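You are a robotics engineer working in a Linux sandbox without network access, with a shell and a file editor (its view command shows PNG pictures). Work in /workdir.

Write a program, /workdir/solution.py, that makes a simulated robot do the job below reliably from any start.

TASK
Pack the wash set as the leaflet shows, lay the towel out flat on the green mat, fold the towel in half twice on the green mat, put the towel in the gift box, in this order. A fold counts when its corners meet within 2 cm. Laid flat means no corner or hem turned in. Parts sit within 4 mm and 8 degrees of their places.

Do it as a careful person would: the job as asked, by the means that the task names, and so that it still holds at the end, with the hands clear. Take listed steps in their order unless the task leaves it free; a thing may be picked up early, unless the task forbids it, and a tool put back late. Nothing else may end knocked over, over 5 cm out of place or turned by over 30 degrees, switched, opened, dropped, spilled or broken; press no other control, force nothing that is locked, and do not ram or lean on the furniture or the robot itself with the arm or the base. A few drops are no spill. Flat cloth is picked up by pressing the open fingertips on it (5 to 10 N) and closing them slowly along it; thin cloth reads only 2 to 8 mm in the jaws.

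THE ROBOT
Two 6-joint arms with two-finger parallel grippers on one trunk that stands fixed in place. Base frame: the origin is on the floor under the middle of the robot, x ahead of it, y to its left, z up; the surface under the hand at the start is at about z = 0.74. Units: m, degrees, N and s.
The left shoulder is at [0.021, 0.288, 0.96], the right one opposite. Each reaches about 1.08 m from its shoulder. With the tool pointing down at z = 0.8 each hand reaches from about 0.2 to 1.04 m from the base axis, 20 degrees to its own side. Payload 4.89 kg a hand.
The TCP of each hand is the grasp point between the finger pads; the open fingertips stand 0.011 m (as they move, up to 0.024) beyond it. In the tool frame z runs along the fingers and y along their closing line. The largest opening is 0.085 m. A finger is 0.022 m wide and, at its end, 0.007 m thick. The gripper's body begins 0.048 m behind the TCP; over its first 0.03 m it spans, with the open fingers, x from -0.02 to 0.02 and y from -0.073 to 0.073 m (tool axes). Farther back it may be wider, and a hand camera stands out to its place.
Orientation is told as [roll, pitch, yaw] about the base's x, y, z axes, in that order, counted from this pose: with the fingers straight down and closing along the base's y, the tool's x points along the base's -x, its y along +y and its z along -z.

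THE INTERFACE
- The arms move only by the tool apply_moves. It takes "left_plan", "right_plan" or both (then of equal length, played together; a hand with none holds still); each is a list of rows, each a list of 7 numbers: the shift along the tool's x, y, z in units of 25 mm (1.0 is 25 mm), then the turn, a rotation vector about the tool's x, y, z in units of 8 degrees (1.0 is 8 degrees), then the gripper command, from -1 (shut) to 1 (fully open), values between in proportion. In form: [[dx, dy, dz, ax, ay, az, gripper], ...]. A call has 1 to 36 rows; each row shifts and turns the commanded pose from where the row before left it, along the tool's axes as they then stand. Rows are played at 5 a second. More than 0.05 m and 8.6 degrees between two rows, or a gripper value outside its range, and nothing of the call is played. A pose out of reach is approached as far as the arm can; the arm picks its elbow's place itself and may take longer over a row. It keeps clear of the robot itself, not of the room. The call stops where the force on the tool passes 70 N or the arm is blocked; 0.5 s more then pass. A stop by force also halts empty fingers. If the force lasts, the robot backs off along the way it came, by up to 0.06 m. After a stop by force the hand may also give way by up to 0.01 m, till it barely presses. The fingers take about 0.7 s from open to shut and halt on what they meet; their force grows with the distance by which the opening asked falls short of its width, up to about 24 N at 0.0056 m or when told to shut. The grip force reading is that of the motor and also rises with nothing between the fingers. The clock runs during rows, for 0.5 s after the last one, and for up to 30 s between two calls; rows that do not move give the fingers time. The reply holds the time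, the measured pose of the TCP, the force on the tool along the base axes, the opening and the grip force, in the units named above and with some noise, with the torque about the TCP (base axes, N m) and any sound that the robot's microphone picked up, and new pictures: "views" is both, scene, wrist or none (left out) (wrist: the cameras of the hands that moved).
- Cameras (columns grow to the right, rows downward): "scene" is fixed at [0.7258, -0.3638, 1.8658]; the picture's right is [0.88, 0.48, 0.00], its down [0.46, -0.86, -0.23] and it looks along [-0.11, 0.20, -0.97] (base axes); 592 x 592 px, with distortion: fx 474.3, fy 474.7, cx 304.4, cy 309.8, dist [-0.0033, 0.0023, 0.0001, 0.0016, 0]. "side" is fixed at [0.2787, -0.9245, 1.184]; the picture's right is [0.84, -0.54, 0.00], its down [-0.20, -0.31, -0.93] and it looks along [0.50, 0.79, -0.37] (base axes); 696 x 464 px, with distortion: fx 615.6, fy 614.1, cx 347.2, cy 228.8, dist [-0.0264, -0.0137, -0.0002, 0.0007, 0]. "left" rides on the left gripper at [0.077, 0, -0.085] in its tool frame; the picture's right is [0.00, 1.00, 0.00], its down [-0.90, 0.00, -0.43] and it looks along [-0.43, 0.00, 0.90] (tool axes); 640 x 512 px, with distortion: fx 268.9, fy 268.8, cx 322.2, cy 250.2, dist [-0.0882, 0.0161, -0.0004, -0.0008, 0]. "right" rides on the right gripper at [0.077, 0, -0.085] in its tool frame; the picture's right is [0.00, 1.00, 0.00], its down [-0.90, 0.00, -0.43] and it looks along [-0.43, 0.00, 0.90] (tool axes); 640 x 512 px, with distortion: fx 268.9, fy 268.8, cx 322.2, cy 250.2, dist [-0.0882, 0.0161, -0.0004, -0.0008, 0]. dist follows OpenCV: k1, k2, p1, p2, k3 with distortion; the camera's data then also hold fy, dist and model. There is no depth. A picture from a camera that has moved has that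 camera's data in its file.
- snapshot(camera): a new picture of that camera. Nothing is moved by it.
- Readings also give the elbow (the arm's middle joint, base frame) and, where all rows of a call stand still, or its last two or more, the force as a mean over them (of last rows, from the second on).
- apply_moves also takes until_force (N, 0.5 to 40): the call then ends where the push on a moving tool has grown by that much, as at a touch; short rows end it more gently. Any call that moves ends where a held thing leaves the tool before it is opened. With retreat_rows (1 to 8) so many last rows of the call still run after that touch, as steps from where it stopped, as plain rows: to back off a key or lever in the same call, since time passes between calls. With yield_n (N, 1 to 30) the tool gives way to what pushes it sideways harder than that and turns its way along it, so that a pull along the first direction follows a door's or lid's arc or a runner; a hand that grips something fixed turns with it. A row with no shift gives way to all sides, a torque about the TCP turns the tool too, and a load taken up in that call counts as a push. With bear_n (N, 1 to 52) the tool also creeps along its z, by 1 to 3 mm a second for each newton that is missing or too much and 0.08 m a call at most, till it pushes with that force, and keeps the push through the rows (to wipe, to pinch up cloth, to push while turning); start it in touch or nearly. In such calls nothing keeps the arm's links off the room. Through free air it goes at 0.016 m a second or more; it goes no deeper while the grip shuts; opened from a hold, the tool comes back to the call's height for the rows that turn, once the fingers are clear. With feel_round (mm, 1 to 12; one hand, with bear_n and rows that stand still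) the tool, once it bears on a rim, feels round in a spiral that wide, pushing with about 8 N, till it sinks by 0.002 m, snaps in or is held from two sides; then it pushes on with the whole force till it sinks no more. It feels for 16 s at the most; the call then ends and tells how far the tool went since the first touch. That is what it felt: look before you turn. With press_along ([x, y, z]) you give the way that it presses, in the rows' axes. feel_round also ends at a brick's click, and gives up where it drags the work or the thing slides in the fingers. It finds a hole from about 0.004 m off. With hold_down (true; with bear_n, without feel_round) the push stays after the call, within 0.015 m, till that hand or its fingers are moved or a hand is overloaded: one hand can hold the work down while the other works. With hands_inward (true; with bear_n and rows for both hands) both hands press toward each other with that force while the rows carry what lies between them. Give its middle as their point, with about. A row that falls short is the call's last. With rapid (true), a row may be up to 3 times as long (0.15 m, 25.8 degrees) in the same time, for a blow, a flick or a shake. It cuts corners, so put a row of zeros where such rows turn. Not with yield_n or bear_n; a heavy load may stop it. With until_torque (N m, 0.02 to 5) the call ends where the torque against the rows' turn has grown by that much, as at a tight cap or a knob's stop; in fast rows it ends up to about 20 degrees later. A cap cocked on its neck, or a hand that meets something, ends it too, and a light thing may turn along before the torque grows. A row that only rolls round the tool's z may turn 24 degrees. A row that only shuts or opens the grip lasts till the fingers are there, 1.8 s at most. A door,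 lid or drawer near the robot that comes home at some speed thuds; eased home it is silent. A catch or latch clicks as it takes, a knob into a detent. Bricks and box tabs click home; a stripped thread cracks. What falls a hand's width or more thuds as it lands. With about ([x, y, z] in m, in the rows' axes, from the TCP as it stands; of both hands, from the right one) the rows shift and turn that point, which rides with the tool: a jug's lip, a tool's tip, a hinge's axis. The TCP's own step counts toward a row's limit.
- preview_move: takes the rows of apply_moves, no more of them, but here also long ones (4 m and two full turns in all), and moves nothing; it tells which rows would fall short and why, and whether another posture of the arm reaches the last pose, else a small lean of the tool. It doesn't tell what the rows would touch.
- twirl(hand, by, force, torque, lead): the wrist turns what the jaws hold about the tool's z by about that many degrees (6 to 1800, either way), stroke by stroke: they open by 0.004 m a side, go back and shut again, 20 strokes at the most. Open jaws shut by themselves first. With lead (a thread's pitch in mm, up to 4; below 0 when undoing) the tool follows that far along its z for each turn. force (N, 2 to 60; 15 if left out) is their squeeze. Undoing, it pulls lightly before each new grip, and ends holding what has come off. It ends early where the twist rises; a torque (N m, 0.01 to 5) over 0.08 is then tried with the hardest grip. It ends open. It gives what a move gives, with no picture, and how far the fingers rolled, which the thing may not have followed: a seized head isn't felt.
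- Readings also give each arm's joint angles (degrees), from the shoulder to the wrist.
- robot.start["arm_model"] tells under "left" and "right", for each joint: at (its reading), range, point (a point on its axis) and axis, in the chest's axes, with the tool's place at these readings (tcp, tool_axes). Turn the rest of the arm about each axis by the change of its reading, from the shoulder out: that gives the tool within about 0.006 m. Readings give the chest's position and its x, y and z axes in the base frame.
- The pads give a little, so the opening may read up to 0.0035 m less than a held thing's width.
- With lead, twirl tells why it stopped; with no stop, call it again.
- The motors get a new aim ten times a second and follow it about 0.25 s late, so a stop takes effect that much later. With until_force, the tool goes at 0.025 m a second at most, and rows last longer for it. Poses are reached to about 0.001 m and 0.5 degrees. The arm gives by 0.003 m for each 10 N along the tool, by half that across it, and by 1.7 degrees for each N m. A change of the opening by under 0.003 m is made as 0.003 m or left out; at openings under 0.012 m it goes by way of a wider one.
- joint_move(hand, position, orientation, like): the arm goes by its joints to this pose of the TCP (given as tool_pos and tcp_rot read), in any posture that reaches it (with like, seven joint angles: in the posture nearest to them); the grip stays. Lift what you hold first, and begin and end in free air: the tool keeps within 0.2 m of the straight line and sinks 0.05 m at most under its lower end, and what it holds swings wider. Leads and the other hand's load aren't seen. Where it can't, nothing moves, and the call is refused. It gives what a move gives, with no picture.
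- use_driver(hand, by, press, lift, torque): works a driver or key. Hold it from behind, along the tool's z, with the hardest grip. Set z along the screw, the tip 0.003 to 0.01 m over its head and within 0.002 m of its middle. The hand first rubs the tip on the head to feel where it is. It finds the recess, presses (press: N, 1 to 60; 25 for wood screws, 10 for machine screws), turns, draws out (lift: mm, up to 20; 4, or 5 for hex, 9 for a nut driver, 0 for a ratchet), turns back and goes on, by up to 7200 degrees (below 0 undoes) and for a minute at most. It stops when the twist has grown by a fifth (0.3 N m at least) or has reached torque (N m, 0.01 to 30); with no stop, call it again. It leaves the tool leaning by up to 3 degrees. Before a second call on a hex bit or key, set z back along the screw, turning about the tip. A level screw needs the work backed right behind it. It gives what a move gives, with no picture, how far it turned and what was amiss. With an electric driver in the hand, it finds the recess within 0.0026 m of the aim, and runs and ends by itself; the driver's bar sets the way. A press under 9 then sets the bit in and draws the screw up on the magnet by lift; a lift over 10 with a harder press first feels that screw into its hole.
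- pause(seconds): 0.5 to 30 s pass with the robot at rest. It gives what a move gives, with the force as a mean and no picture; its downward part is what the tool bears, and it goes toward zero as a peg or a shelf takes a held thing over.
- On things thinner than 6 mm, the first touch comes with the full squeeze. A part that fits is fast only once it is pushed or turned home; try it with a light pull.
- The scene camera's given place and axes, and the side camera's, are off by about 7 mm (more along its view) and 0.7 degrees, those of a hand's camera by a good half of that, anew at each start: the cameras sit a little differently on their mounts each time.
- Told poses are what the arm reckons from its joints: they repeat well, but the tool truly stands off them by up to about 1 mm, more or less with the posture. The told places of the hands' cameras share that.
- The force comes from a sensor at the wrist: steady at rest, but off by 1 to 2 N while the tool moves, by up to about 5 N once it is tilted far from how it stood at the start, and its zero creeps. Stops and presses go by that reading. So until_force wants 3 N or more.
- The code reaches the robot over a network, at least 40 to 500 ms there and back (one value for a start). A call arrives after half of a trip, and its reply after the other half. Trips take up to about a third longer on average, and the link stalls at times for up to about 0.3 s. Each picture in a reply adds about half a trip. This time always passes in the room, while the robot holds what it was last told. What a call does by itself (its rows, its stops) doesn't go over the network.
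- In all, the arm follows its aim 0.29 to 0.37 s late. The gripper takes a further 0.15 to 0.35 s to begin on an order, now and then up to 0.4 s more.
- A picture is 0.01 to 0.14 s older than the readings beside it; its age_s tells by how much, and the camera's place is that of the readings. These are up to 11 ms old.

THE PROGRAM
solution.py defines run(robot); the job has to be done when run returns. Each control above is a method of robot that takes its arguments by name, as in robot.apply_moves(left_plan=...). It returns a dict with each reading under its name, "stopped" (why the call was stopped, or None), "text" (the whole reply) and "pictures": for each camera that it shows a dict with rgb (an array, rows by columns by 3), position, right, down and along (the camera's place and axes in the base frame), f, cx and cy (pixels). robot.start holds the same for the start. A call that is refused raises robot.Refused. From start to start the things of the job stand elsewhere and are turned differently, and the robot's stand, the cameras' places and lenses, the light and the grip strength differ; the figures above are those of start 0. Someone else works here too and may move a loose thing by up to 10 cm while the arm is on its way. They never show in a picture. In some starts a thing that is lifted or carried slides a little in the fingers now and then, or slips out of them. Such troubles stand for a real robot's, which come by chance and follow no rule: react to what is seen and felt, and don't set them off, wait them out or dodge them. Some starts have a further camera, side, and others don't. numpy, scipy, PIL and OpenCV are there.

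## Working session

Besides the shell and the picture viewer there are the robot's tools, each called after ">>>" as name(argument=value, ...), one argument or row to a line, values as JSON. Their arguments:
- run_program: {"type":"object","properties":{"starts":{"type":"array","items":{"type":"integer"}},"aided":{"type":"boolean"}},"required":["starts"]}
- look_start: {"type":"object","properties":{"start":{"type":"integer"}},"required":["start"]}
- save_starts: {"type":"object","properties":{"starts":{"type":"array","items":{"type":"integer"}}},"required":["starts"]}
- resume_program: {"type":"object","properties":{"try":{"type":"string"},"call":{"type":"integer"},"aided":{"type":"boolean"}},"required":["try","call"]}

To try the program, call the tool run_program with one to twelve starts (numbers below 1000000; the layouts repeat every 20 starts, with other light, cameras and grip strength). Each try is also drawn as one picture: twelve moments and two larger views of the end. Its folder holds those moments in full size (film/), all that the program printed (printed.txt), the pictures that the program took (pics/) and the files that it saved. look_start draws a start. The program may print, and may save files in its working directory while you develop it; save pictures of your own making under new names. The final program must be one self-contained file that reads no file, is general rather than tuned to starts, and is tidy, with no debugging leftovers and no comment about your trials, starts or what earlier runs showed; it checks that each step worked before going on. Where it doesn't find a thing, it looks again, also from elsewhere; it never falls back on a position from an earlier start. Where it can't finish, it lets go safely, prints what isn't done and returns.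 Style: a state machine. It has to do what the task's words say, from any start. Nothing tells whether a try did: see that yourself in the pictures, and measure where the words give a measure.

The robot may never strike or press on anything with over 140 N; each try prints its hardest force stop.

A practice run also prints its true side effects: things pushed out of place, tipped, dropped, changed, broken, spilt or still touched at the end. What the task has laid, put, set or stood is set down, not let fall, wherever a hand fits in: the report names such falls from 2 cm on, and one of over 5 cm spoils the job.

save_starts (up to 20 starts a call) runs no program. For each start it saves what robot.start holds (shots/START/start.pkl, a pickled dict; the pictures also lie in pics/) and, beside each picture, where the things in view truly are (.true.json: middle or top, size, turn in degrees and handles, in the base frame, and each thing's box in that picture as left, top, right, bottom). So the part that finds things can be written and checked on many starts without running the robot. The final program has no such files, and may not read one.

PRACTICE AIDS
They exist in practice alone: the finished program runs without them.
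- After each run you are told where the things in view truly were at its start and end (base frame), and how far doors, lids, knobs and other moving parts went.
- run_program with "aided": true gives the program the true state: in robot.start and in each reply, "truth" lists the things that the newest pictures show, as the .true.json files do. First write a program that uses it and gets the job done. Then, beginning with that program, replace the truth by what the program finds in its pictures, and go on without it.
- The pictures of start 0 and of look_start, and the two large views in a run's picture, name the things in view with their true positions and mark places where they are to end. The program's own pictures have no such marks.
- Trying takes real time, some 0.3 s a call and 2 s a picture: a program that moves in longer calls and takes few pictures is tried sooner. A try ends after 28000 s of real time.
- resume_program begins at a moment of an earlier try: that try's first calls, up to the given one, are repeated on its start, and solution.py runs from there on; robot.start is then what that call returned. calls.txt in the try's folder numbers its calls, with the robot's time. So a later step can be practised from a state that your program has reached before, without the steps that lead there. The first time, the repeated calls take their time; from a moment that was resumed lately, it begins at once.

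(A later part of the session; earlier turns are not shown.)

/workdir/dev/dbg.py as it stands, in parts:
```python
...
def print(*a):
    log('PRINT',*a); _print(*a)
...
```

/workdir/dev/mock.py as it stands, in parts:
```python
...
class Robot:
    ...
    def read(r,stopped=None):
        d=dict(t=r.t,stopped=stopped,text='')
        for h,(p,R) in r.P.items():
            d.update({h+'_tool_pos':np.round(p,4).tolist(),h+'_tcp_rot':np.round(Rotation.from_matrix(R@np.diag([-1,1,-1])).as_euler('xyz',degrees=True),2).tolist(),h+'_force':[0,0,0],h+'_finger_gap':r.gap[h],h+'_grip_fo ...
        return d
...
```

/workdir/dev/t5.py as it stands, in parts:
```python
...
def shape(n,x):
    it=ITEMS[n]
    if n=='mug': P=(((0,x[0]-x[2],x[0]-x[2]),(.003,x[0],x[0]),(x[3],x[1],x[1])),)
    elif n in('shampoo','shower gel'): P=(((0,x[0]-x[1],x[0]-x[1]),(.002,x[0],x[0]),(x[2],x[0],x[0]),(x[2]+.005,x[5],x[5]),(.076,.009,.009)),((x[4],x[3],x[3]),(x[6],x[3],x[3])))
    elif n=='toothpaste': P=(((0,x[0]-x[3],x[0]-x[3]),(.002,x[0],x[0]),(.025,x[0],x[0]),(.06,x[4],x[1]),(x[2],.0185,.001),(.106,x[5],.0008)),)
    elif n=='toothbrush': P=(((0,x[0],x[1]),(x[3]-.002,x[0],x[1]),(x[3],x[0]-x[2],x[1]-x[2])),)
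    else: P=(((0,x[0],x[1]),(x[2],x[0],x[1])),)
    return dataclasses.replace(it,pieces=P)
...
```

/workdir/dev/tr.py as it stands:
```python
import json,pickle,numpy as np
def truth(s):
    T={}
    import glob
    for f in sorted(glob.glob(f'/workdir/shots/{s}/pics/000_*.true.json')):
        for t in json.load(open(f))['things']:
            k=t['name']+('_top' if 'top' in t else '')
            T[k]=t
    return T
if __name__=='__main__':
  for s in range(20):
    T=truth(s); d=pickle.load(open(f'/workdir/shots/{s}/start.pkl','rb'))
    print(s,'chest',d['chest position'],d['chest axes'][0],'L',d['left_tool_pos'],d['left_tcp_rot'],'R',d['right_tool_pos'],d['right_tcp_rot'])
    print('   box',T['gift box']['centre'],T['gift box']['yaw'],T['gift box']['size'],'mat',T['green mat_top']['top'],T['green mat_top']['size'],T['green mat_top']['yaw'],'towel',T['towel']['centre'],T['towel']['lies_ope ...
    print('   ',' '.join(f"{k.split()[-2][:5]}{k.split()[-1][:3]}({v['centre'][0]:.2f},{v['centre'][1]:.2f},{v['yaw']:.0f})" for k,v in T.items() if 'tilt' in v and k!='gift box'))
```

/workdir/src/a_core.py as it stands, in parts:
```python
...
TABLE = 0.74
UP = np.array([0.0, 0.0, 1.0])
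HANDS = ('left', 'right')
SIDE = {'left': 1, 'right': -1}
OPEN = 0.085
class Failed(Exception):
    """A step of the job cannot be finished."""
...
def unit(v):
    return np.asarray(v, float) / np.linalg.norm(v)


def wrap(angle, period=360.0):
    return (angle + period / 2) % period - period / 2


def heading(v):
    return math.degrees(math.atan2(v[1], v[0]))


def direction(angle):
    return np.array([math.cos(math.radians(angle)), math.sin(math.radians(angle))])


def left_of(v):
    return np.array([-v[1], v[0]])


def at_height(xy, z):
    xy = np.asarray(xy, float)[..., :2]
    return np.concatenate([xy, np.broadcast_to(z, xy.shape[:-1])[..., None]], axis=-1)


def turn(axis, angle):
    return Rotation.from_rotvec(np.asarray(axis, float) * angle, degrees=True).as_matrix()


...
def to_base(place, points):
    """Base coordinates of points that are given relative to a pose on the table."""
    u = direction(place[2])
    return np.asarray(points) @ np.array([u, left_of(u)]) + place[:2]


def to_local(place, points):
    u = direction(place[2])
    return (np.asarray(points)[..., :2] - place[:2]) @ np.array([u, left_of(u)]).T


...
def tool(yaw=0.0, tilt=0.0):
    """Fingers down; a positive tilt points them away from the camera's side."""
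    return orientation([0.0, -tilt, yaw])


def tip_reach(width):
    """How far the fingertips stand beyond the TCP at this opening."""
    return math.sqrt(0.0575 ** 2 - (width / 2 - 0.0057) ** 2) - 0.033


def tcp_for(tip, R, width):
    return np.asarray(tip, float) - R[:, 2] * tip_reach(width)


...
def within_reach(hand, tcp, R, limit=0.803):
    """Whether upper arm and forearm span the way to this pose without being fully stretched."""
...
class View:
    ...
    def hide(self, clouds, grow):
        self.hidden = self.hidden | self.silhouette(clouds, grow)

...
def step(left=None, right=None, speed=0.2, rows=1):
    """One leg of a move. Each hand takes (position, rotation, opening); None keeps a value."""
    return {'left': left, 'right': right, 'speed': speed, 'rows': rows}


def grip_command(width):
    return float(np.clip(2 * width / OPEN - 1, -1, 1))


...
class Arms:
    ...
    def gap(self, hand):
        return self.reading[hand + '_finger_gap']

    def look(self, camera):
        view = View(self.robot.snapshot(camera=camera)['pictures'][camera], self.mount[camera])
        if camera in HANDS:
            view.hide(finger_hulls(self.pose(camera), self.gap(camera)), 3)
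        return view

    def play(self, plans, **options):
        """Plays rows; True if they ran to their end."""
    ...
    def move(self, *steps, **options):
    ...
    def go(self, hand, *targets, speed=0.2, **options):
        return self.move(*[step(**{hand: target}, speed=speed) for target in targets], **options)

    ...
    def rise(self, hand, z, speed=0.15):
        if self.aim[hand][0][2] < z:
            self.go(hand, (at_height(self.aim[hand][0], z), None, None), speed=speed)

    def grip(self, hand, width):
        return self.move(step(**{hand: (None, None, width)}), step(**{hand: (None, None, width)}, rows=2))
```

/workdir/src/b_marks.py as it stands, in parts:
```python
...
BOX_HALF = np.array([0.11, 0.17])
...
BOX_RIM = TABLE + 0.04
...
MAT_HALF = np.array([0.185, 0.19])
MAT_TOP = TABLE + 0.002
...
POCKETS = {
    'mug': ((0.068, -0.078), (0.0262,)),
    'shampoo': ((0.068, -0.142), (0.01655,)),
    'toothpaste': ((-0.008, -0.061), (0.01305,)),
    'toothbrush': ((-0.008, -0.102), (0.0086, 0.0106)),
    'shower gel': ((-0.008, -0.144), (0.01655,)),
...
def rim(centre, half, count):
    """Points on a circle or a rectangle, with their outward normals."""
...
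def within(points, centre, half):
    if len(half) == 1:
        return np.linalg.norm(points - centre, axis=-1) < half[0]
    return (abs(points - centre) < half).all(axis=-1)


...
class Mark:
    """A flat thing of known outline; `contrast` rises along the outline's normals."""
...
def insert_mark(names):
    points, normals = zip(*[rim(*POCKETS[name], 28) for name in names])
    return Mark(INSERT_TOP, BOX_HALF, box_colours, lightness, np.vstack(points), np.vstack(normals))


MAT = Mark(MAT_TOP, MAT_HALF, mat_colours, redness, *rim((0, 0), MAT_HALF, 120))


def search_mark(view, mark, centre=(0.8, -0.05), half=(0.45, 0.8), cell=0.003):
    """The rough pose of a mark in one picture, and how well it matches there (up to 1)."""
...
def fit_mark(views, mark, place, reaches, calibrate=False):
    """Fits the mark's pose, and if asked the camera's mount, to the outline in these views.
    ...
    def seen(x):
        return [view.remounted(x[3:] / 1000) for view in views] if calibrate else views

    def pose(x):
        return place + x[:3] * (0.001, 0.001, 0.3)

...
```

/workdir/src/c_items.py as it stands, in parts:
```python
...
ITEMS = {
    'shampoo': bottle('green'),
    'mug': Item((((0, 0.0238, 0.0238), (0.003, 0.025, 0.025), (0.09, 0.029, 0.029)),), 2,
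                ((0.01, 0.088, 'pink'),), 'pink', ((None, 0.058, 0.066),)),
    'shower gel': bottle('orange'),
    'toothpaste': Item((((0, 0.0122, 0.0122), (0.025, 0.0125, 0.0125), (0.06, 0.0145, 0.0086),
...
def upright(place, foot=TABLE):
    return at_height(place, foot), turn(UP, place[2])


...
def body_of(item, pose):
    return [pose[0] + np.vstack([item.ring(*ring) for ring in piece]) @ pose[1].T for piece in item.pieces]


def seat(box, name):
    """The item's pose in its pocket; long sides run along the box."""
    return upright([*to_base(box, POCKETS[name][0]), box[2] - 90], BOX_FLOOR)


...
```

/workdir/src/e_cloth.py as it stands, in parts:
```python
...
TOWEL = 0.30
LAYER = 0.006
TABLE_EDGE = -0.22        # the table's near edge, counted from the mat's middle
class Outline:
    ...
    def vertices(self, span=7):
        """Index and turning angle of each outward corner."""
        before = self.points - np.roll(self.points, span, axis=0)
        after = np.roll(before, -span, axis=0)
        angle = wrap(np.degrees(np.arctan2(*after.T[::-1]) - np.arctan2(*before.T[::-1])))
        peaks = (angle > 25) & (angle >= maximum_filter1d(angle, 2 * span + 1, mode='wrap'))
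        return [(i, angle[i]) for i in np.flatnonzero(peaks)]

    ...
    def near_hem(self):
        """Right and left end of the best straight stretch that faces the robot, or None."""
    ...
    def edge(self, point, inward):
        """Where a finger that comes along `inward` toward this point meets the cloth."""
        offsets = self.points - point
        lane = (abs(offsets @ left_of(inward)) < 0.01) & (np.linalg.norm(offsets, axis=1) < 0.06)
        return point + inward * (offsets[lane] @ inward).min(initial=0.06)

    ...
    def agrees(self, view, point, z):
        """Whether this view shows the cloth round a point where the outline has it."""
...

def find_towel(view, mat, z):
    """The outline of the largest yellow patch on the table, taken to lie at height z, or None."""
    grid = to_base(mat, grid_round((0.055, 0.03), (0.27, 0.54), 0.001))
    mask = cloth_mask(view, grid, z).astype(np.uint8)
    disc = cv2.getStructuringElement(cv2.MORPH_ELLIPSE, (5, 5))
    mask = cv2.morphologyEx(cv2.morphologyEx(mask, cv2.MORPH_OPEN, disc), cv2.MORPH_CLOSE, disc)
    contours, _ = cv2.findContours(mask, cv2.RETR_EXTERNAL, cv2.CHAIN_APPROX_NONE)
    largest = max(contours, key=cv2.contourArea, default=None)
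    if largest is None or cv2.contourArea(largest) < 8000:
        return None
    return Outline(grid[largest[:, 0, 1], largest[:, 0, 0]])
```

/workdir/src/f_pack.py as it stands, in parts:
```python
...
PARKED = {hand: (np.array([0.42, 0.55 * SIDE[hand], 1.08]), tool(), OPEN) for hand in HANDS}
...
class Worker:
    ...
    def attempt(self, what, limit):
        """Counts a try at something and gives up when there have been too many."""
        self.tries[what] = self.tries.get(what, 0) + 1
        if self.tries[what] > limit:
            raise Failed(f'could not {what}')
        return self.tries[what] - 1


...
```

```bash
cd /workdir; cat dev/dbg.py dev/w1.py dev/p2.py dev/mk.py dev/mock.py
```

```text
import time as _time, pickle as _pickle
_LOG=open('log.txt','w'); _T0=_time.time(); _print=print
def log(*a):
    _LOG.write(' '.join(str(np.round(x,4).tolist()) if isinstance(x,(np.ndarray,float)) else str(x) for x in a)+'\n'); _LOG.flush()
def print(*a):
    log('PRINT',*a); _print(*a)
_play=Arms.play
def _play2(s,plans,**o):
    import sys
    f=sys._getframe(1)
    while f.f_code.co_name in ('move','go','grip','shift','rise'): f=f.f_back
    r=_play(s,plans,**o); L=s.reading
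    log(f"  [{f.f_code.co_name}] t={L['t']:.1f}/{_time.time()-_T0:.0f}",*[f"{h[0]} p={L[h+'_tool_pos']} r={L[h+'_tcp_rot']} F={L[h+'_force']} gap={L[h+'_finger_gap']} gf={L[h+'_grip_force']}" for h in plans],(L['stopped'] or '')[:170])
    _TXT.write(L['text']+'\n=====\n'); _TXT.flush()
    return r
_TXT=open('texts.txt','w')
Arms.play=_play2
_look=Arms.look; _N=[0]; TRUTH={}; _META=[]
class _Spy:
    def __init__(s,r): s.r=r; s.start=r.start
    def __getattr__(s,k): return getattr(s.r,k)
    def snapshot(s,camera):
        rep=s.r.snapshot(camera=camera); T=rep.get('truth',[]); T=T['things'] if isinstance(T,dict) else T
        for t in T: TRUTH[t['name']+('_top' if 'top' in t else '')]=t
        if 'towel' in [t['name'] for t in T] and TAG[0].startswith('T'): log('   towel',TRUTH['towel']['own_corners'],TRUTH['towel']['lies_open'])
        return rep
def _look2(s,camera):
    v=_look(s,camera); _N[0]+=1
    _META.append(dict(tag=TAG[0],camera=camera,mount=s.mount.get(camera,np.zeros(6)),truth=dict(TRUTH),reading={k:v for k,v in s.reading.items() if k not in('pictures','text','truth','arm_model')}))
    _pickle.dump(_META,open('meta.pkl','wb'))
    log('  look',_N[0],camera,TAG[0])
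    return v
Arms.look=_look2
def _fmt(r):
    if isinstance(r,tuple): return '('+','.join(_fmt(x) for x in r)+')'
    if isinstance(r,np.ndarray):
        if r.shape==(3,3): return 'R'+str(np.round(rotation_vector(r),1).tolist())
        return str(np.round(r,4).tolist()) if r.size<13 else f'arr{r.shape}'
    if isinstance(r,(float,np.floating)): return f'{r:.3f}'
    return str(r)[:150]
def spy(owner,name):
    f=owner[name] if isinstance(owner,dict) else getattr(owner,name)
    def g(*a,**k):
        r=f(*a,**k); log('   ',name,_fmt(r)); return r
    if isinstance(owner,dict): owner[name]=g
    else: setattr(owner,name,g)
TAG=['']
TN={'mug':'tooth mug','shampoo':'shampoo bottle','shower gel':'shower gel bottle','toothpaste':'toothpaste tube','toothbrush':'travel toothbrush','soap':'guest soap','floss':'floss pack'}
for _n in ('fit_mark','search_mark'): spy(globals(),_n)
_ft=find_towel
def find_towel(*a):
    o=_ft(*a)
    if o: log('    outline',round(o.area/0.09,3),o.sides(),o.corners(),'hem',o.near_hem() and np.array(o.near_hem()))
    return o
_pn=Job.pinch
def _pn2(s,holds,*a):
    r=_pn(s,holds,*a); log('    PINCH',r,[s.arms.gap(h) for h in holds]); return r
Job.pinch=_pn2
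def run(robot):
    j=Job(_Spy(robot)); T=robot.start['truth']; T=T['things'] if isinstance(T,dict) else T
    m=[t for t in T if t['name']=='green mat'][0]['top']; j.box=np.array([m[0]+.055,m[1]-.385,0.])
    P.update(variant(m)); log('PARAM',P)
    state=j.after_packing; seq=[]
    try:
        while state:
            TAG[0]='T'+state.__name__; log('STATE',TAG[0]); seq.append(state.__name__); state=state()
    except Failed as e: print('failed',e)
    print(' '.join(x for x in seq[2:] if 'judge' not in x))
for _n in ('fit_mark','search_mark','plan_grasp'): spy(globals(),_n)
spy(Finder,'standing')
_rf=Finder.refine
def _rf2(s,pose,reach):
    r=_rf(s,pose,reach)
    if TAG[0].split()[0]!='survey': log('    refine',s.item.bands[0][2],(r[0][0]-pose[0])*1000,r[1])
    return r
Finder.refine=_rf2
_fi=fit_item
def fit_item(*a,**k):
    r=_fi(*a,**k)
    if TAG[0].startswith('carry'): log('    held',np.round(r[0][0]*1000,1),np.round(rotation_vector(r[0][1]),1),r[1])
    return r
Packer.after_packing=None
def run(robot):
    j=Packer(_Spy(robot)); state=j.find_box
    try:
        while state:
            TAG[0]=state.__name__+' '+str(j.name); log('STATE',TAG[0]); state=state()
    except Failed as e: print('failed',e)
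    print(len(j.packed),j.tries)
import sys,glob
fs=sorted(glob.glob('/workdir/src/[%s]_*.py'%sys.argv[1]))+['/workdir/dev/'+f for f in sys.argv[2:]]
open('/workdir/solution.py','w').write(''.join(open(f).read() for f in fs))
"""kinematic stand-in for smoke tests of the towel states"""
import sys,os,runpy,numpy as np,cv2,pickle,random
sys.path.insert(0,'/workdir/dev')
os.makedirs('/tmp/mock',exist_ok=True); os.chdir('/tmp/mock')
S=runpy.run_path('/workdir/solution.py'); G=S['run'].__globals__
from scipy.spatial.transform import Rotation
from tr import truth
s=int(sys.argv[1]); FAIL=float(sys.argv[2]) if len(sys.argv)>2 else 0; random.seed(int(sys.argv[3]) if len(sys.argv)>3 else 0)
m=np.array(truth(s)['green mat_top']['top'][:2])
SH=dict(heap=[(-.05,.16),(0.0,.22),(.07,.24),(.08,.33),(-.04,.39),(-.08,.38)],kite=[(-.04,-.16),(.04,-.05),(.07,.2),(.04,.25),(-.17,.1)],
 flat=[(-.16,-.15),(.14,-.15),(.14,.15),(-.16,.15)],half=[(-.015,-.15),(.14,-.15),(.14,.15),(-.015,.15)],quarter=[(-.015,-.15),(.14,-.15),(.14,.01),(-.015,.01)],box=[(-.02,-.39),(.135,-.39),(.135,-.235),(-.02,-.235)])
class Robot:
    Refused=Exception
    def __init__(r):
        r.start=pickle.load(open(f'/workdir/shots/{s}/start.pkl','rb')); r.start['truth']=[dict(name='green mat',top=[*m,.742])]
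        r.P={h:(np.array(r.start[h+'_tool_pos']),G['orientation'](r.start[h+'_tcp_rot'])) for h in G['HANDS']}; r.gap=dict(left=.085,right=.085); r.k=0; r.t=0
    def read(r,stopped=None):
        d=dict(t=r.t,stopped=stopped,text='')
        for h,(p,R) in r.P.items():
            d.update({h+'_tool_pos':np.round(p,4).tolist(),h+'_tcp_rot':np.round(Rotation.from_matrix(R@np.diag([-1,1,-1])).as_euler('xyz',degrees=True),2).tolist(),h+'_force':[0,0,0],h+'_finger_gap':r.gap[h],h+'_grip_force':0})
        return d
    def apply_moves(r,**k):
        stop=None
        for h in r.P:
            plan=k.get(h+'_plan')
            if plan is None: continue
            assert 1<=len(plan)<=36
            p,R=r.P[h]
            for row in np.array(plan):
                assert np.linalg.norm(row[:3])<=2 and np.linalg.norm(row[3:6])*8<=8.6 and abs(row[6])<=1,row
                p=p+R@row[:3]*.025; R=R@Rotation.from_rotvec(row[3:6]*8,degrees=True).as_matrix(); r.gap[h]=max((row[6]+1)*.0425,.005)
                if not G['within_reach'](h,p,R,.81): print('REACH',h,np.round(p,3))
            r.P[h]=(p,R)
            if random.random()<FAIL and r.gap[h]<.006: r.gap[h]=0.0; stop=None if 'bear_n' in k else 'the held thing left the tool'
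        if 'bear_n' in k and r.gap[h]>0: r.k=min(r.k+(k['bear_n']>5),5)
        r.t+=len(plan if plan else k['left_plan'])/5+.5
        return r.read(stop)
    def pause(r,seconds): return r.read()
    def snapshot(r,camera):
        c=dict(r.start['pictures'][camera])
        if camera in r.P:
            p,R=r.P[camera]; c.update(position=p+R@[.077,0,-.085],right=R@[0,1,0],down=R@[-.9028,0,-.43],along=R@[-.43,0,.9028])
            v=G['View'](c); px=np.stack(np.meshgrid(np.arange(640),np.arange(512)),-1); xy=v.on_plane(px,.743)-m
            im=G['mat_colours'](xy).astype(np.uint8); poly=np.array(list(SH.values())[r.k]); poly=np.vstack([np.linspace(a,b,20) for a,b in zip(poly,np.roll(poly,-1,0))])
            cv2.fillPoly(im,[np.round(v.project(G['at_height'](poly+m,.745))).astype(np.int32)],(190,150,50)); c['rgb']=im
        q=np.array(list(SH.values())[r.k])[[0,1,2,3]]+m
        return dict(r.read(),pictures={camera:c},truth=[dict(name='towel',centre=[*q.mean(0),.75],own_corners=G['at_height'](q,.745).tolist(),lies_open=1)])
r=Robot(); S['run'](r); print('t',r.t)
```

```bash
cd /workdir; cat dev/wt.py dev/lib.py dev/v4.py; ls runs | tail -50; ls runs/014_start3* | head -50
```

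```text
from lib import *
from collections import defaultdict
D=defaultdict(list); rows=[]; N=int(sys.argv[2]) if len(sys.argv)>2 else 8; res=.0022
mm=lambda a:' '.join('%d,%d'%tuple(x) for x in np.round(np.array(a).reshape(-1,2)*1000))
for r in sorted(runs_of(sys.argv[1]),key=lambda r:int(r.split('start')[1])):
    s=int(r.split('start')[1]); mat=np.array([*truth(s%20)['green mat_top']['top'][:2],0]); L=load(r)
    L=[(m,p) for m,p in L if m['tag'].startswith('T') and ':' not in m['tag'] and 'towel' in m['truth'] and m['camera']!='scene']
    ff=[i for i,(m,p) in enumerate(L) if m['tag']=='Tfold_first']
    if not ff: print(s,'no fold'); continue
    C=np.array(L[ff[-1]-1][0]['truth']['towel']['own_corners']); k=np.argsort(C[:,1]); R=sorted(k[:2],key=lambda i:-C[i,0]); Lf=sorted(k[2:],key=lambda i:C[i,0]); order=[*R,*Lf]
    line=f'{s:2d}'; row=[]; prev=None
    for m,p in L[ff[-1]-1:]:
        C=np.array(m['truth']['towel']['own_corners'])[order,:2]; t=m['tag'][1:]
        if t in('fold_first','draw_near'): line+=f' |{t[-5:]} R {mm(C[1]-C[0])} L {mm(C[2]-C[3])}'
        elif t.startswith(('fold_s','trial','pack','check')):
            o=C[1:]-C[0]; mx=np.linalg.norm(C[:,None]-C[None],axis=-1).max()
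            if t.startswith('trial'): D[t].append(f'{s}:[{mm(o-prev)}] {mx*1e3:.0f}')
            else: line+=f' |{t[-6:]} {mm(o)} max {mx*1e3:.0f}'
            prev=o
        v=mview(m,p); cx,cy=(0.055,-0.33) if m['camera']=='right' else (0,0)
        g=to_base(mat,grid_round((cx,cy),(0.2,0.2),res))[::-1,::-1]; im=np.ascontiguousarray(v.plan(v.rgb,g,0.748))
        for c in C: cv2.circle(im,tuple(int(round(x)) for x in (((cx+.2,cy+.2)-to_local(mat,c))/res)[::-1]),2,(255,0,0))
        row.append(label(im,f"{s} {t}"))
    print(line); row=row[:N]; rows+=row+[np.zeros((5,5,3),np.uint8)]*(N-len(row))
for t in sorted(D): print(t,'; '.join(D[t]))
save('a',grid(rows,N*(2 if N<=4 else 1)))
import sys,os,glob,pickle,json,time
sys.path.insert(0,'/workdir/dev')
for _f in sorted(glob.glob('/workdir/src/[a-g]_*.py')): exec(compile(open(_f).read(),_f,'exec'))
from cam import start,loadpic,pics,grid,label,save,ortho
from tr import truth
TN={'mug':'tooth mug','shampoo':'shampoo bottle','shower gel':'shower gel bottle','toothpaste':'toothpaste tube','toothbrush':'travel toothbrush','soap':'guest soap','floss':'floss pack'}
def tbox(s):
    m=truth(s%20)['green mat_top']['top']; return np.array([m[0]+.055,m[1]-.385,0.])
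def tplaces(s):
    T=truth(s%20); return {n:np.array([*T[k]['centre'][:2],T[k]['yaw']]) for n,k in TN.items() if k in T}
def load(run):
    """pictures of a run made with dbg.py: list of (meta, picture)"""
    M=pickle.load(open(f'/workdir/runs/{run}/meta.pkl','rb'))
    P=[p for p in pics(run) if not os.path.basename(p).startswith('000_')]
    return [(m,p) for m,p in zip(M,P)]
def ttp(m,n): t=m['truth'][TN[n]]; return np.array([*t['centre'][:2],t['yaw']])
def mview(m,p,mount=None):
    v=View(loadpic(p),m['mount'] if mount is None else mount); r=m['reading']; h=m['camera']
    if h in HANDS:
        v.tool=(np.array(r[h+'_tool_pos']),orientation(r[h+'_tcp_rot'])); v.gap=r[h+'_finger_gap']; v.hide(finger_hulls(v.tool,v.gap),3)
    return v
def overlay(v,item,pose,size=270,zoom=2,col=(255,0,0)):
    P,N=outline_of(item,pose,v); uv=v.project(pose[0]+P@pose[1].T); c=v.project(pose[0]+pose[1][:,2]*item.height*.6)
    o=c-size/2/zoom; M=np.array([[zoom,0,-o[0]*zoom],[0,zoom,-o[1]*zoom]],float)
    im=cv2.warpAffine(v.rgb,M,(size,size),flags=cv2.INTER_CUBIC)
    for q in ((uv-o)*zoom)[::2]:
        x,y=np.round(q).astype(int)
        if 0<=x<size and 0<=y<size: im[y,x]=col
    return im
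def recal(r):
    f=f'/tmp/cal_{r}.pkl'
    if not os.path.exists(f):
        L=load(r); V=[View(loadpic(p)) for m,p in L if m['tag']=='run:cal' and m['camera']=='right']
        pickle.dump(fit_mark(V,insert_mark(POCKETS),tbox(int(r.split('start')[1])),(.009,.006,.004,.002,.002),True),open(f,'wb'))
    return pickle.load(open(f,'rb'))
def runs_of(k): return sorted(os.path.basename(d) for d in glob.glob(f'/workdir/runs/{k}_*'))
def white_of(r):
    L=load(r); box,mount,_=recal(r); v=View(loadpic([p for m,p in L if m['tag']=='run:cal'][3]),mount)
    return chroma(np.median(v.plan(v.rgb,grid_round(box[:2]+[.03,-.11],(.008,.04),.002),INSERT_TOP).reshape(-1,3),0))
_rng=np.random.default_rng(int(_time.time()*1e6)%2**31)
c=lambda *a:a[_rng.integers(len(a))]
def variant(m): return dict(drop=0.003,arc1=c('old','round','high'),arc2=c('round','high'),w2=c(.045,.055))
def _probe(s,name,cams=('scene',)):
    t=TAG[0]; TAG[0]=t+':'+name
    for c in cams: s.arms.look(c)
    TAG[0]=t
Job.probe=_probe
_pn3=Job.pinch
def _p(s,holds,*a):
    r=_pn3(s,holds,*a)
    if r and 'drag' not in TAG[0] and 'spread' not in TAG[0]: s.probe('pinched',list(holds))
    return r
Job.pinch=_p
_so=Job.stroke_out
def _s(s,ends,*a):
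    if 'fold' in TAG[0]: s.probe('held',list(ends))
    _so(s,ends,*a)
Job.stroke_out=_s

def smooth(s):
    A=s.arms; TAG[0]='Ttrial smooth'; log('STATE',TAG[0]); m=s.towel.middle; R=tool(-90); z=MAT_TOP+.021
    A.move(step(left=poised('left',m+(0,.06),.8,R,.05)),step(left=poised('left',m+(0,.05),z,R,.05),speed=.08),step(left=poised('left',m+(0,-.075),z-.002,R,.05),speed=.05),step(left=poised('left',m+(0,-.075),.82,R,.05)))
    s.look_at_towel(4)
def trial(s,mid,yaw,w,dx,rel):
    A=s.arms; TAG[0]=f'Ttrial w{w} dx{dx} rel{rel}'; log('STATE',TAG[0]); inward=left_of(direction(yaw)); ax=at_height(inward,0.)
    hold=Hold(mid+dx*direction(yaw)-inward*(w/2-.002),inward,yaw)
    if s.pinch({'right':hold},w,4,True):
        p=s.tips('right'); R=tool(s.box[2]); q=to_base(s.box,(dx,.062))
        A.go('right',poised('right',p,.88,tool(yaw),0,ax),poised('right',q,.88,R,0,ax),poised('right',q,.81,R,0,ax),speed=.12)
        A.go('right',poised('right',q,.761,R,0,ax),speed=.05)
        W=np.linspace(.018,w+.001,11)
        A.play({'right':[[0,0,0,0,0,0,-1]]*3+[[0,0,(tip_reach(a)-tip_reach(b))/.025,0,0,0,grip_command(b)] for a,b in zip(W,W[1:])]+[[0,0,0,0,0,0,grip_command(W[-1])]]*3},**(dict(bear_n=rel) if rel else {}))
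        A.opening['right']=W[-1]; A.shift('right',.08*UP,speed=.1)
    A.go('right',poised('right',to_base(s.box,(-.02,.06)),.95,tool(),OPEN)); A.look('right')
def _trials(s):
    if c(0,1): smooth(s)
    nr,fr,fl,nl=s.towel.corners(); yaw=heading(fl+nl-fr-nr)-90; mid=s.towel.middle
    s.arms.move(step(left=PARKED['left']))
    for i in range(4):
        trial(s,mid,yaw,c(.065,.084),c(0,.02),c(0,3,7)); mid=np.array(TRUTH['towel']['centre'][:2]); yaw=0
Job.pack_towel=_trials
008_start26
008_start27
008_start30
008_start31
008_start33
008_start38
009_start22
009_start27
009_start33
009_start34
009_start35
009_start37
009_start46
009_start58
010_start46
010_start58
011_start0
011_start1
011_start2
011_start6
012_start10
012_start14
012_start17
012_start3
012_start4
012_start7
012_start8
012_start9
013_start0
013_start1
013_start11
013_start12
013_start13
013_start16
013_start19
013_start2
013_start5
013_start6
014_start10
014_start14
014_start15
014_start17
014_start18
014_start20
014_start22
014_start3
014_start4
014_start7
014_start8
014_start9
calls.txt
film
film.png
log.txt
meta.pkl
pics
printed.txt
solution.py
texts.txt
```

View /workdir/start0/pics/000_scene.png

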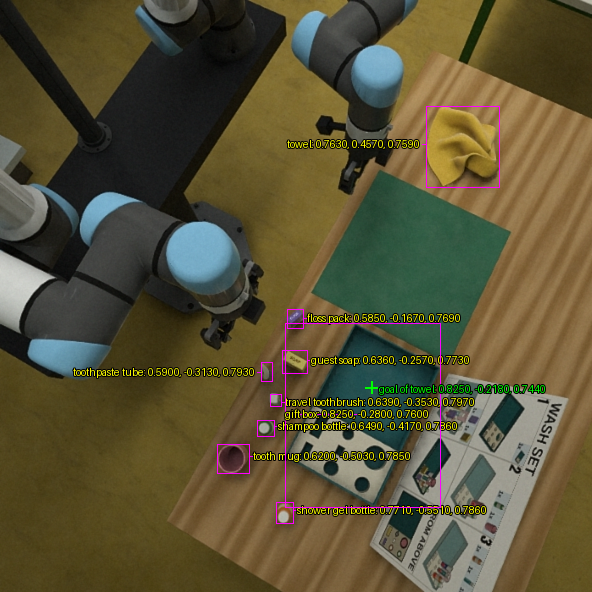

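```bash
cd /workdir; cat > src/g_towel.py <<'EOF'
# ---------------------------------------------------------------- the job: the towel

PINCH = 0.045             # opening at which a hem is pinched, and so the length that it rolls up
CLEAR = 0.002             # room between the fingertips and cloth that they pass over
LEAD = 0.043              # how far a pinched hem reaches beyond the fingertips once it is stroked out
ARC = ((0.06, 0.3), (0.25, 0.8), (0.5, 1.0), (0.72, 0.7), (0.88, 0.25), (1.0, 0.0))   # shares of way and height
P = dict(off4=0.008, arc2=0.066, w2=0.05, w4=0.084, grip2=0.065, rel=0.76, lead2=0.0)


def poised(hand, xy, z, R, width=0.0, axis=None):
    """A target with the fingertips over xy, their lowest corner at height z.

    The hand leans away from the shoulder, if need be about a given axis, as far as its reach demands.
    """
    across = at_height(-left_of(unit(np.asarray(xy) - (0.06, 0.42 * SIDE[hand]))), 0.0)
    axis = across if axis is None else axis * np.copysign(1, axis @ across)
    for lean in range(0, 51, 2):
        Q = turn(axis, lean) @ R
        drop = 0.011 * abs(Q[2, 0]) + (width / 2 + 0.007) * abs(Q[2, 1])
        p = tcp_for(at_height(xy, z + drop), Q, width)
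        if within_reach(hand, p, Q, 0.797):
            break
    return p, Q, width


def jaws_along(inward, yaw):
    """The yaw, near the given one, at which the jaws close along this direction."""
    return yaw + wrap(heading(inward) - 90 - yaw, 180)


@dataclass
class Hold:
    """A place on the cloth's edge and the way in which a hand takes it."""
    point: np.ndarray
    inward: np.ndarray
    yaw: float


class Job(Packer):
    """Spreads, folds and packs the towel once the wash set is in the box."""

    def __init__(self, robot):
        super().__init__(robot)
        self.mat = self.towel = None
        self.lay_aim = np.array([-0.012, -0.002])
        self.flat = self.boxed = self.doubted = False
        self.folded = 0

    def after_packing(self):
        self.arms.rise('right', 0.95)
        return self.find_mat

    def find_mat(self):
        """Looks at the mat from several sides, to learn both its place and the left camera's."""
        arms = self.arms
        count = self.attempt('find the mat', 4)
        spot = to_base(self.box, (-0.1 - 0.05 * (count % 2), 0.4 + 0.06 * count))
        arms.move(step(left=poised('left', spot, 1.04, tool(), OPEN), right=PARKED['right']))
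        views = [arms.look('left')]
        rough, score = search_mark(views[0], MAT, spot + (0.05, 0), (0.36, 0.4))
        if score < 0.4:
            return self.find_mat
        for x, y, z, yaw in ((-0.1, -0.06, 0.93, 50), (-0.04, 0.06, 0.95, -60), (-0.03, 0.22, 1.02, 0)):
            arms.go('left', poised('left', to_base(rough, (x, y)), z, tool(yaw), OPEN))
            views.append(arms.look('left'))
        self.mat, mount, share = fit_mark(views, MAT, rough, (0.014, 0.008, 0.005, 0.003), calibrate=True)
        if share < 0.5:
            return self.find_mat
        arms.mount['left'] = mount
        return self.judge_towel

    def look_at_towel(self):
        """Takes the towel's outline from above; looks from elsewhere if it isn't in the picture's middle."""
        arms = self.arms
        waiting = (at_height(to_base(self.mat, (-0.24, -0.36)), 1.0), tool(45), OPEN)
        aside = 0.05 if self.towel else 0.26
        for other in (0.25, 0.0, 0.4, -0.12, 0.1, 0.0):
            lookout = poised('left', to_base(self.mat, (-0.01, aside)), 1.04, tool(), OPEN)
            arms.move(step(left=lookout, right=waiting, speed=0.24))
            self.towel = find_towel(arms.look('left'), self.mat, self.cloth_top(), self.box)
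            if self.towel:
                other = to_local(self.mat, self.towel.middle)[1]
                if abs(other - aside) < 0.16:
                    return
            aside = other
        raise Failed('could not find the towel')

    def cloth_top(self):
        return MAT_TOP + LAYER * (2 ** self.folded - 0.5)

    def judge_towel(self):
        """Checks what the last step has made of the towel and chooses the next by its shape."""
        self.look_at_towel()
        folds, local = self.towel.folds(), to_local(self.mat, self.towel.points)
        if folds == 0 and (abs(local) < MAT_HALF).all():
            self.flat, self.folded = True, 0
            return self.fold_first
        if folds and folds <= self.folded:
            self.folded = folds
            if folds == 2:
                return self.take_packet
            return self.draw_near if local[:, 0].max() > 0.06 else self.fold_second
        self.flat, self.folded = False, 0
        if folds == 0:
            self.lay_aim = np.clip(self.lay_aim - 0.3 * to_local(self.mat, self.towel.middle), -0.02, 0.02)
        hem = self.towel.near_hem()
        return self.spread if hem is not None and to_local(self.mat, hem[0])[1] < 0.0 else self.drag

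    def pinch(self, holds, width=PINCH):
        """Presses one finger on the cloth and lets the other sweep its edge up against it."""
        arms, layers = self.arms, 2 ** self.folded
        above, near = {}, {}
        for hand, hold in holds.items():
            inward = at_height(hold.inward, 0.0)
            R = turn(np.cross(inward, UP), math.degrees(0.003 * layers / width)) @ tool(hold.yaw)
            middle = hold.point + hold.inward * (width / 2 - 0.002)
            near[hand] = poised(hand, middle, MAT_TOP + 0.002 + 0.0035 * layers, R, width, inward)
            above[hand] = poised(hand, middle, MAT_TOP + 0.07, R, width, inward)
        arms.move(step(**above, speed=0.24))
        self.doubted = not self.doubted and not all(self.towel.agrees(arms.look(hand), hold.point, self.cloth_top())
                                                    for hand, hold in holds.items())
        if self.doubted:
            return False
        arms.move(step(**near, speed=0.1))
        for _ in range(4):
            count = round(max(arms.gap(hand) for hand in holds) / 0.005) + 1
            plans = {}
            for hand in holds:
                widths = np.linspace(arms.gap(hand), min(arms.gap(hand), 0.013 * layers ** 0.5), count)
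                plans[hand] = ([[0, 0, 0, 0, 0, 0, grip_command(widths[0])]] * 4
                               + [[0.004 * (-1) ** i, 0, 0, 0, 0, 0, grip_command(w)] for i, w in enumerate(widths[1:])]
                               + [[0, 0, 0, 0, 0, 0, -1]] * 3)
                arms.opening[hand] = 0.0
            if arms.play(plans, bear_n=7):
                break
        if self.has_cloth(holds):
            return True
        self.let_go(holds, width)
        return False

    def has_cloth(self, hands):
        return all(0.002 < self.arms.gap(hand) < 0.026 for hand in hands)

    def tips(self, hand):
        p, R = self.arms.pose(hand)
        return (p + R[:, 2] * tip_reach(self.arms.gap(hand)))[:2]

    def convey(self, *legs):
        """Moves with cloth in the jaws; False as soon as a hand has lost it."""
        hands = [hand for hand in HANDS if legs[0][hand]]
        self.arms.move(*legs)
        return not self.arms.reading['stopped'] and self.has_cloth(hands)

    def let_go(self, hands, width=PINCH):
        arms = self.arms
        opened = {hand: (arms.aim[hand][0] + 0.001 * UP, None, width) for hand in hands}
        arms.move(step(**opened), step(**opened, rows=3),
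                  step(**{hand: (arms.aim[hand][0] + 0.07 * UP, None, None) for hand in hands}, speed=0.1))

    def stroke_out(self, ends, outward, layers):
        """Opens the jaws on a hem that is rolled back over the cloth, and strokes it out flat."""
        z, width = MAT_TOP + layers * LAYER + CLEAR, 0.024 * layers ** 0.3

        def leg(way, lift, **pace):
            return step(**{hand: poised(hand, xy + way * outward, z + lift, tool(yaw), width)
                           for hand, (xy, yaw) in ends.items()}, **pace)
        way = 0.048 + width / 2
        self.arms.move(leg(0, 0), leg(0, 0, rows=3), leg(way / 2, 0, speed=0.05), leg(way, 0, speed=0.05),
                       leg(way - 0.01, 0.06, speed=0.12))

    def drag(self):
        """Pulls the heap open over the mat by its rightmost corner; lifts it first if that way is too short."""
        self.attempt('pull the towel open', 8)
        towel = self.towel
        corners = towel.vertices() or [(towel.points[:, 1].argmin(), 0)]
        i, _ = max(corners, key=lambda corner: min(corner[1], 90) / 900 - towel.points[corner[0], 1])
        inward = towel.inward(i)
        hold = Hold(towel.points[i] + 0.002 * inward, inward, jaws_along(inward, 0))
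        if self.pinch({'left': hold}):
            start = self.tips('left')
            path = [(start - 0.02 * inward, 0.765, hold.yaw)]
            route = [(0.07, 0.0, 0.765, 0), (-0.035, -0.115, 0.76, -35), (-0.05, -0.13, 0.75, -35)]
            if to_local(self.mat, start)[1] < 0.0:
                path = [(start, 0.9, hold.yaw)]
                route = [(0.04, 0.15, 1.13, 0), (0.07, 0.28, 1.13, 0), (0.07, 0.17, 0.92, 0)] + route
            path += [(to_base(self.mat, (x, y)), z, yaw) for x, y, z, yaw in route]
            self.arms.go('left', *[poised('left', xy, z, tool(yaw)) for xy, z, yaw in path], speed=0.15)
            self.let_go(['left'])
        return self.judge_towel

    def near_holds(self, right, left):
        """Holds for both hands at the ends of a hem that faces the robot."""
        along = unit(left - right)
        inward = -left_of(along)
        return {hand: Hold(self.towel.edge(end - SIDE[hand] * 0.015 * along, inward), inward,
                           jaws_along(inward, -90 * SIDE[hand])) for hand, end in (('right', right), ('left', left))}

    def spread(self):
        """Lets the towel hang by a hem and draws it flat over the table's edge."""
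        self.attempt('lay the towel flat', 9)
        holds = self.near_holds(*self.towel.near_hem())
        if not self.pinch(holds):
            return self.judge_towel
        start = {hand: self.tips(hand) for hand in HANDS}
        span = np.linalg.norm(start['left'] - start['right'])
        right = self.lay_aim[1] - TOWEL / 2 + 0.017
        last = self.lay_aim[0] + TOWEL / 2 - LEAD

        def ends(x):
            return {hand: (to_base(self.mat, (x, right + span * (hand == 'left'))), self.mat[2] - 90 * SIDE[hand])
                    for hand in HANDS}

        def leg(x, z, **pace):
            return step(**{hand: poised(hand, xy, z, tool(yaw)) for hand, (xy, yaw) in ends(x).items()}, **pace)
        lift = step(**{hand: poised(hand, start[hand], 0.8, tool(holds[hand].yaw)) for hand in HANDS}, speed=0.12)
        landing = (leg(last - 0.03, 0.757, speed=0.12), leg(last, MAT_TOP + LAYER + CLEAR, speed=0.08))
        if not self.convey(lift, leg(-0.16, 0.98), leg(TABLE_EDGE - 0.07, 1.0), leg(TABLE_EDGE - 0.06, 0.88, speed=0.15),
                           leg(TABLE_EDGE + 0.02, 0.81, speed=0.15), leg(-0.05, 0.775, speed=0.15), *landing):
            self.arms.move(*landing)
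        self.stroke_out(ends(last), direction(self.mat[2]), 1)
        return self.judge_towel

    def fold_over(self, holds, goals, outward, height):
        """Carries the pinched edge in an arc to the opposite edge and strokes it out there.

        If a hand loses the cloth on the way, the edge is laid back where it was.
        """
        layers = 2 ** (self.folded + 1)
        start = {hand: self.tips(hand) for hand in holds}
        yaws = {hand: jaws_along(outward, hold.yaw) for hand, hold in holds.items()}

        def leg(share, rise):
            return step(**{hand: poised(hand, start[hand] + share * (goals[hand] - start[hand]),
                                        MAT_TOP + layers * LAYER + CLEAR + rise * height,
                                        tool(hold.yaw + share * (yaws[hand] - hold.yaw)))
                           for hand, hold in holds.items()}, speed=0.12)
        carried = self.convey(*[leg(*station) for station in ARC[:4]])
        if carried and layers == 2:
            # The thicker the pinch, the more hem is rolled up in it.
            goals = {hand: xy - outward * np.clip(5 * (self.arms.gap(hand) - 0.0048), -0.009, 0.009)
                     for hand, xy in goals.items()}
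        if carried and self.convey(*[leg(*station) for station in ARC[4:]]):
            self.stroke_out({hand: (goals[hand], yaws[hand]) for hand in holds}, outward, layers)
            self.folded += 1
        else:
            self.arms.move(leg(0.25, 0.6), leg(0, 0))
            self.stroke_out({hand: (start[hand], hold.yaw) for hand, hold in holds.items()}, -outward, layers // 2)

    def fold_first(self):
        """Folds the near hem onto the far one with both hands."""
        self.attempt('fold the towel', 6)
        near_right, far_right, far_left, near_left = self.towel.corners()
        holds = self.near_holds(near_right, near_left)
        if self.pinch(holds):
            along = unit(far_left - far_right)
            outward = -left_of(along)
            half = np.linalg.norm(self.tips('left') - self.tips('right')) / 2
            goals = {hand: (far_left + far_right) / 2 + (SIDE[hand] * half - 0.004) * along
                     - (LEAD + 0.005 * (hand == 'left')) * outward for hand in HANDS}
            self.fold_over(holds, goals, outward, 0.08)
        return self.judge_towel

    def draw_near(self):
        """Slides the halved towel toward the robot with both hands, so that they can work on it upright."""
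        self.attempt('slide the towel nearer', 5)
        arms = self.arms
        near_right, _, _, near_left = self.towel.corners()
        along = unit(near_left - near_right)
        spots = {hand: (near_right + near_left) / 2 + 0.1 * SIDE[hand] * along - 0.035 * left_of(along) for hand in HANDS}
        arms.move(*[step(**{hand: poised(hand, spots[hand], z, tool()) for hand in HANDS}, speed=speed)
                    for z, speed in ((0.82, 0.24), (MAT_TOP + 2 * LAYER + CLEAR, 0.1))])
        rest, plans = [0, 0, 0, 0, 0, 0, -1], {}
        for hand in HANDS:
            way = at_height(to_base(self.mat, (-0.115, 0.1 * SIDE[hand])) - spots[hand], 0.0) @ arms.aim[hand][1]
            plans[hand] = [rest] * 5 + [[*(way / 12 / 0.025), 0, 0, 0, -1]] * 12 + [rest]
        arms.play(plans, bear_n=3.5)
        arms.move(step(**{hand: (arms.aim[hand][0] + 0.07 * UP, None, None) for hand in HANDS}, speed=0.12))
        return self.judge_towel

    def fold_second(self):
        """Folds the left end onto the right one with the left hand."""
        self.attempt('fold the towel again', 5)
        near_right, far_right, far_left, near_left = self.towel.corners()
        outward = unit(far_right + near_right - far_left - near_left)
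        point = self.towel.edge(far_left + P['grip2'] * unit(near_left - far_left), outward)
        holds = {'left': Hold(point, outward, jaws_along(outward, 0))}
        if self.pinch(holds, P['w2']):
            opposite = self.towel.edge(far_right + (P['grip2'] - 0.003) * unit(near_right - far_right), -outward)
            self.fold_over(holds, {'left': opposite - (0.021 + 0.8 * P['w2'] + P['lead2']) * outward}, outward, P['arc2'])
        return self.judge_towel

    def over_box(self, y, z):
        return step(right=poised('right', to_base(self.box, (P['off4'], y)), z, tool(self.box[2])), speed=0.08)

    def take_packet(self):
        """Lifts the folded towel by its open edge and lets it hang over the box's free end."""
        self.attempt('take the folded towel', 5)
        near_right, far_right, far_left, near_left = self.towel.corners()
        inward = unit(far_left + near_left - far_right - near_right)
        middle = (near_right + far_right) / 2 + P['off4'] * unit(far_right - near_right)
        hold = Hold(self.towel.edge(middle, inward), inward, jaws_along(inward, 0))
        self.arms.move(step(left=PARKED['left']))
        if not self.pinch({'right': hold}, P['w4']):
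            return self.judge_towel
        start = self.tips('right')
        lift = [step(right=poised('right', start + way * inward, z, tool(hold.yaw)), speed=0.12)
                for way, z in ((0.01, 0.8), (0.03, 0.92))]
        if self.convey(*lift, self.over_box(0.148, 0.92)):
            return self.lay_packet
        self.let_go(['right'])
        return self.judge_towel

    def lay_packet(self):
        """Checks where the box is and lays the packet on its floor, folded edge first."""
        arms = self.arms
        count = self.attempt('see the gift box', 4)
        box = find_packed_box(arms.look('right'), self.box)
        if box is None or np.linalg.norm(box[:2] - self.box[:2]) > 0.015:
            self.box = self.box if box is None else box
            self.convey(self.over_box(0.148 + 0.05 * (box is None), 0.93 + 0.03 * count))
            return self.lay_packet
        self.box = box
        self.convey(*[self.over_box(y, z) for y, z in ((0.143, 0.875), (0.108, 0.83), (0.078, 0.79), (0.053, P['rel']))])
        self.let_go(['right'], 0.06)
        return self.check_packet

    def check_packet(self):
        arms = self.arms
        count = self.attempt('get the folded towel into the box', 3)
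        arms.go('right', poised('right', to_base(self.box, (0.01 - 0.04 * count, 0.07)), 0.98, tool(), OPEN))
        towel = find_towel(arms.look('right'), self.mat, self.cloth_top(), self.box)
        if towel is None:
            return self.check_packet
        if not (within(to_local(self.box, towel.points), (0, 0), BOX_HALF).all() and towel.area > 0.18 * TOWEL ** 2):
            return self.judge_towel
        self.boxed = True
        return self.withdraw

    def withdraw(self):
        for hand in HANDS:
            self.arms.rise(hand, 0.95)
        self.arms.move(step(**PARKED))

    def give_up(self, reason):
        """Sets down whatever a hand holds, clears the hands away and tells what is left to do."""
        arms = self.arms
        left = [f'pack the {name}' for name in ITEMS if name not in self.packed]
        left += [what for what, done in (('lay the towel flat', self.flat), ('fold the towel twice', self.folded == 2),
                                         ('put the towel in the gift box', self.boxed)) if not done]
        print(f'Stopped: {reason}. Not done: {", ".join(left) or "clear the hands away"}.')
        try:
            for hand in HANDS:
                if 0.002 < arms.gap(hand) and arms.opening[hand] < arms.gap(hand) - 0.002:
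                    arms.go(hand, (at_height(arms.aim[hand][0], TABLE + 0.035), None, None), speed=0.025, until_force=4)
                    arms.grip(hand, min(arms.gap(hand) + 0.02, OPEN))
            self.withdraw()
        except arms.robot.Refused as refusal:
            print(f'The hands could not be cleared away: {refusal}')


def run(robot):
    job = Job(robot)
    state = job.find_box
    try:
        while state:
            state = state()
    except (Failed, robot.Refused) as reason:
        job.give_up(reason)
    else:
        print('The wash set and the folded towel are in the gift box.')
EOF
python3 - <<'EOF'
import re
p='/workdir/src/e_cloth.py'; s=open(p).read()
s=s.replace('''def find_towel(view, mat, z):
    """The outline of the largest yellow patch on the table, taken to lie at height z, or None."""
    grid =''','''def find_towel(view, mat, z, box):
    """The outline of the largest yellow patch on the table, taken to lie at height z, or None."""
    view.hide(body_of(ITEMS['soap'], seat(box, 'soap')), 2)
    grid =''')
open(p,'w').write(s)
p='/workdir/src/b_marks.py'; s=open(p).read()
s=s.replace('''MAT = Mark(MAT_TOP, MAT_HALF, mat_colours, redness, *rim((0, 0), MAT_HALF, 120))
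''','''MAT = Mark(MAT_TOP, MAT_HALF, mat_colours, redness, *rim((0, 0), MAT_HALF, 120))
BOX = Mark(BOX_RIM, BOX_HALF, box_colours, redness, *rim((0, 0), BOX_HALF, 120))
''')
s=s.rstrip('\n')+'''


def find_packed_box(view, guess):
    """The box's pose from its rim, for when the pockets are filled; None if it isn't seen."""
    for reaches in ((0.008, 0.004), None):
        if reaches is None:
            guess, _ = search_mark(view, insert_mark(POCKETS), guess[:2], (0.26, 0.32))
        box, _, share = fit_mark([view], BOX, guess, reaches or (0.014, 0.008, 0.004))
        if share > 0.4:
            return box
    return None


'''
open(p,'w').write(s)
EOF
ls runs/012_start3/pics | tail -8; grep -n "look" runs/012_start3/log.txt | tail -6; grep -n "look" runs/010_start46/log.txt | tail -4
```

```text
105_right.json
105_right.png
106_left.json
106_left.png
108_scene.json
108_scene.png
111_left.json
111_left.png
148:  look 32 left Tspread
156:  look 33 right Tspread:pinched
158:  look 34 left Tspread:pinched
161:  look 35 scene Tspread:held
163:  [look_at_towel] t=273.1/1012 l p=[0.6607, 0.2568, 1.0522] r=[0.2, 0.3, 0.1] F=[0.1, -0.2, -0.3] gap=0.0853 gf=0.1 r p=[0.4277, -0.1518, 0.9982] r=[0.2, -0.1, 44.9] F=[0.0, -0.3, -0.6] gap=0.0853 gf=0.0 
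165:  look 36 left Tspread
235:  look 32 right approach soap
245:  look 33 right carry soap
250:  look 34 right carry soap
261:  look 35 right check_seat soap
```

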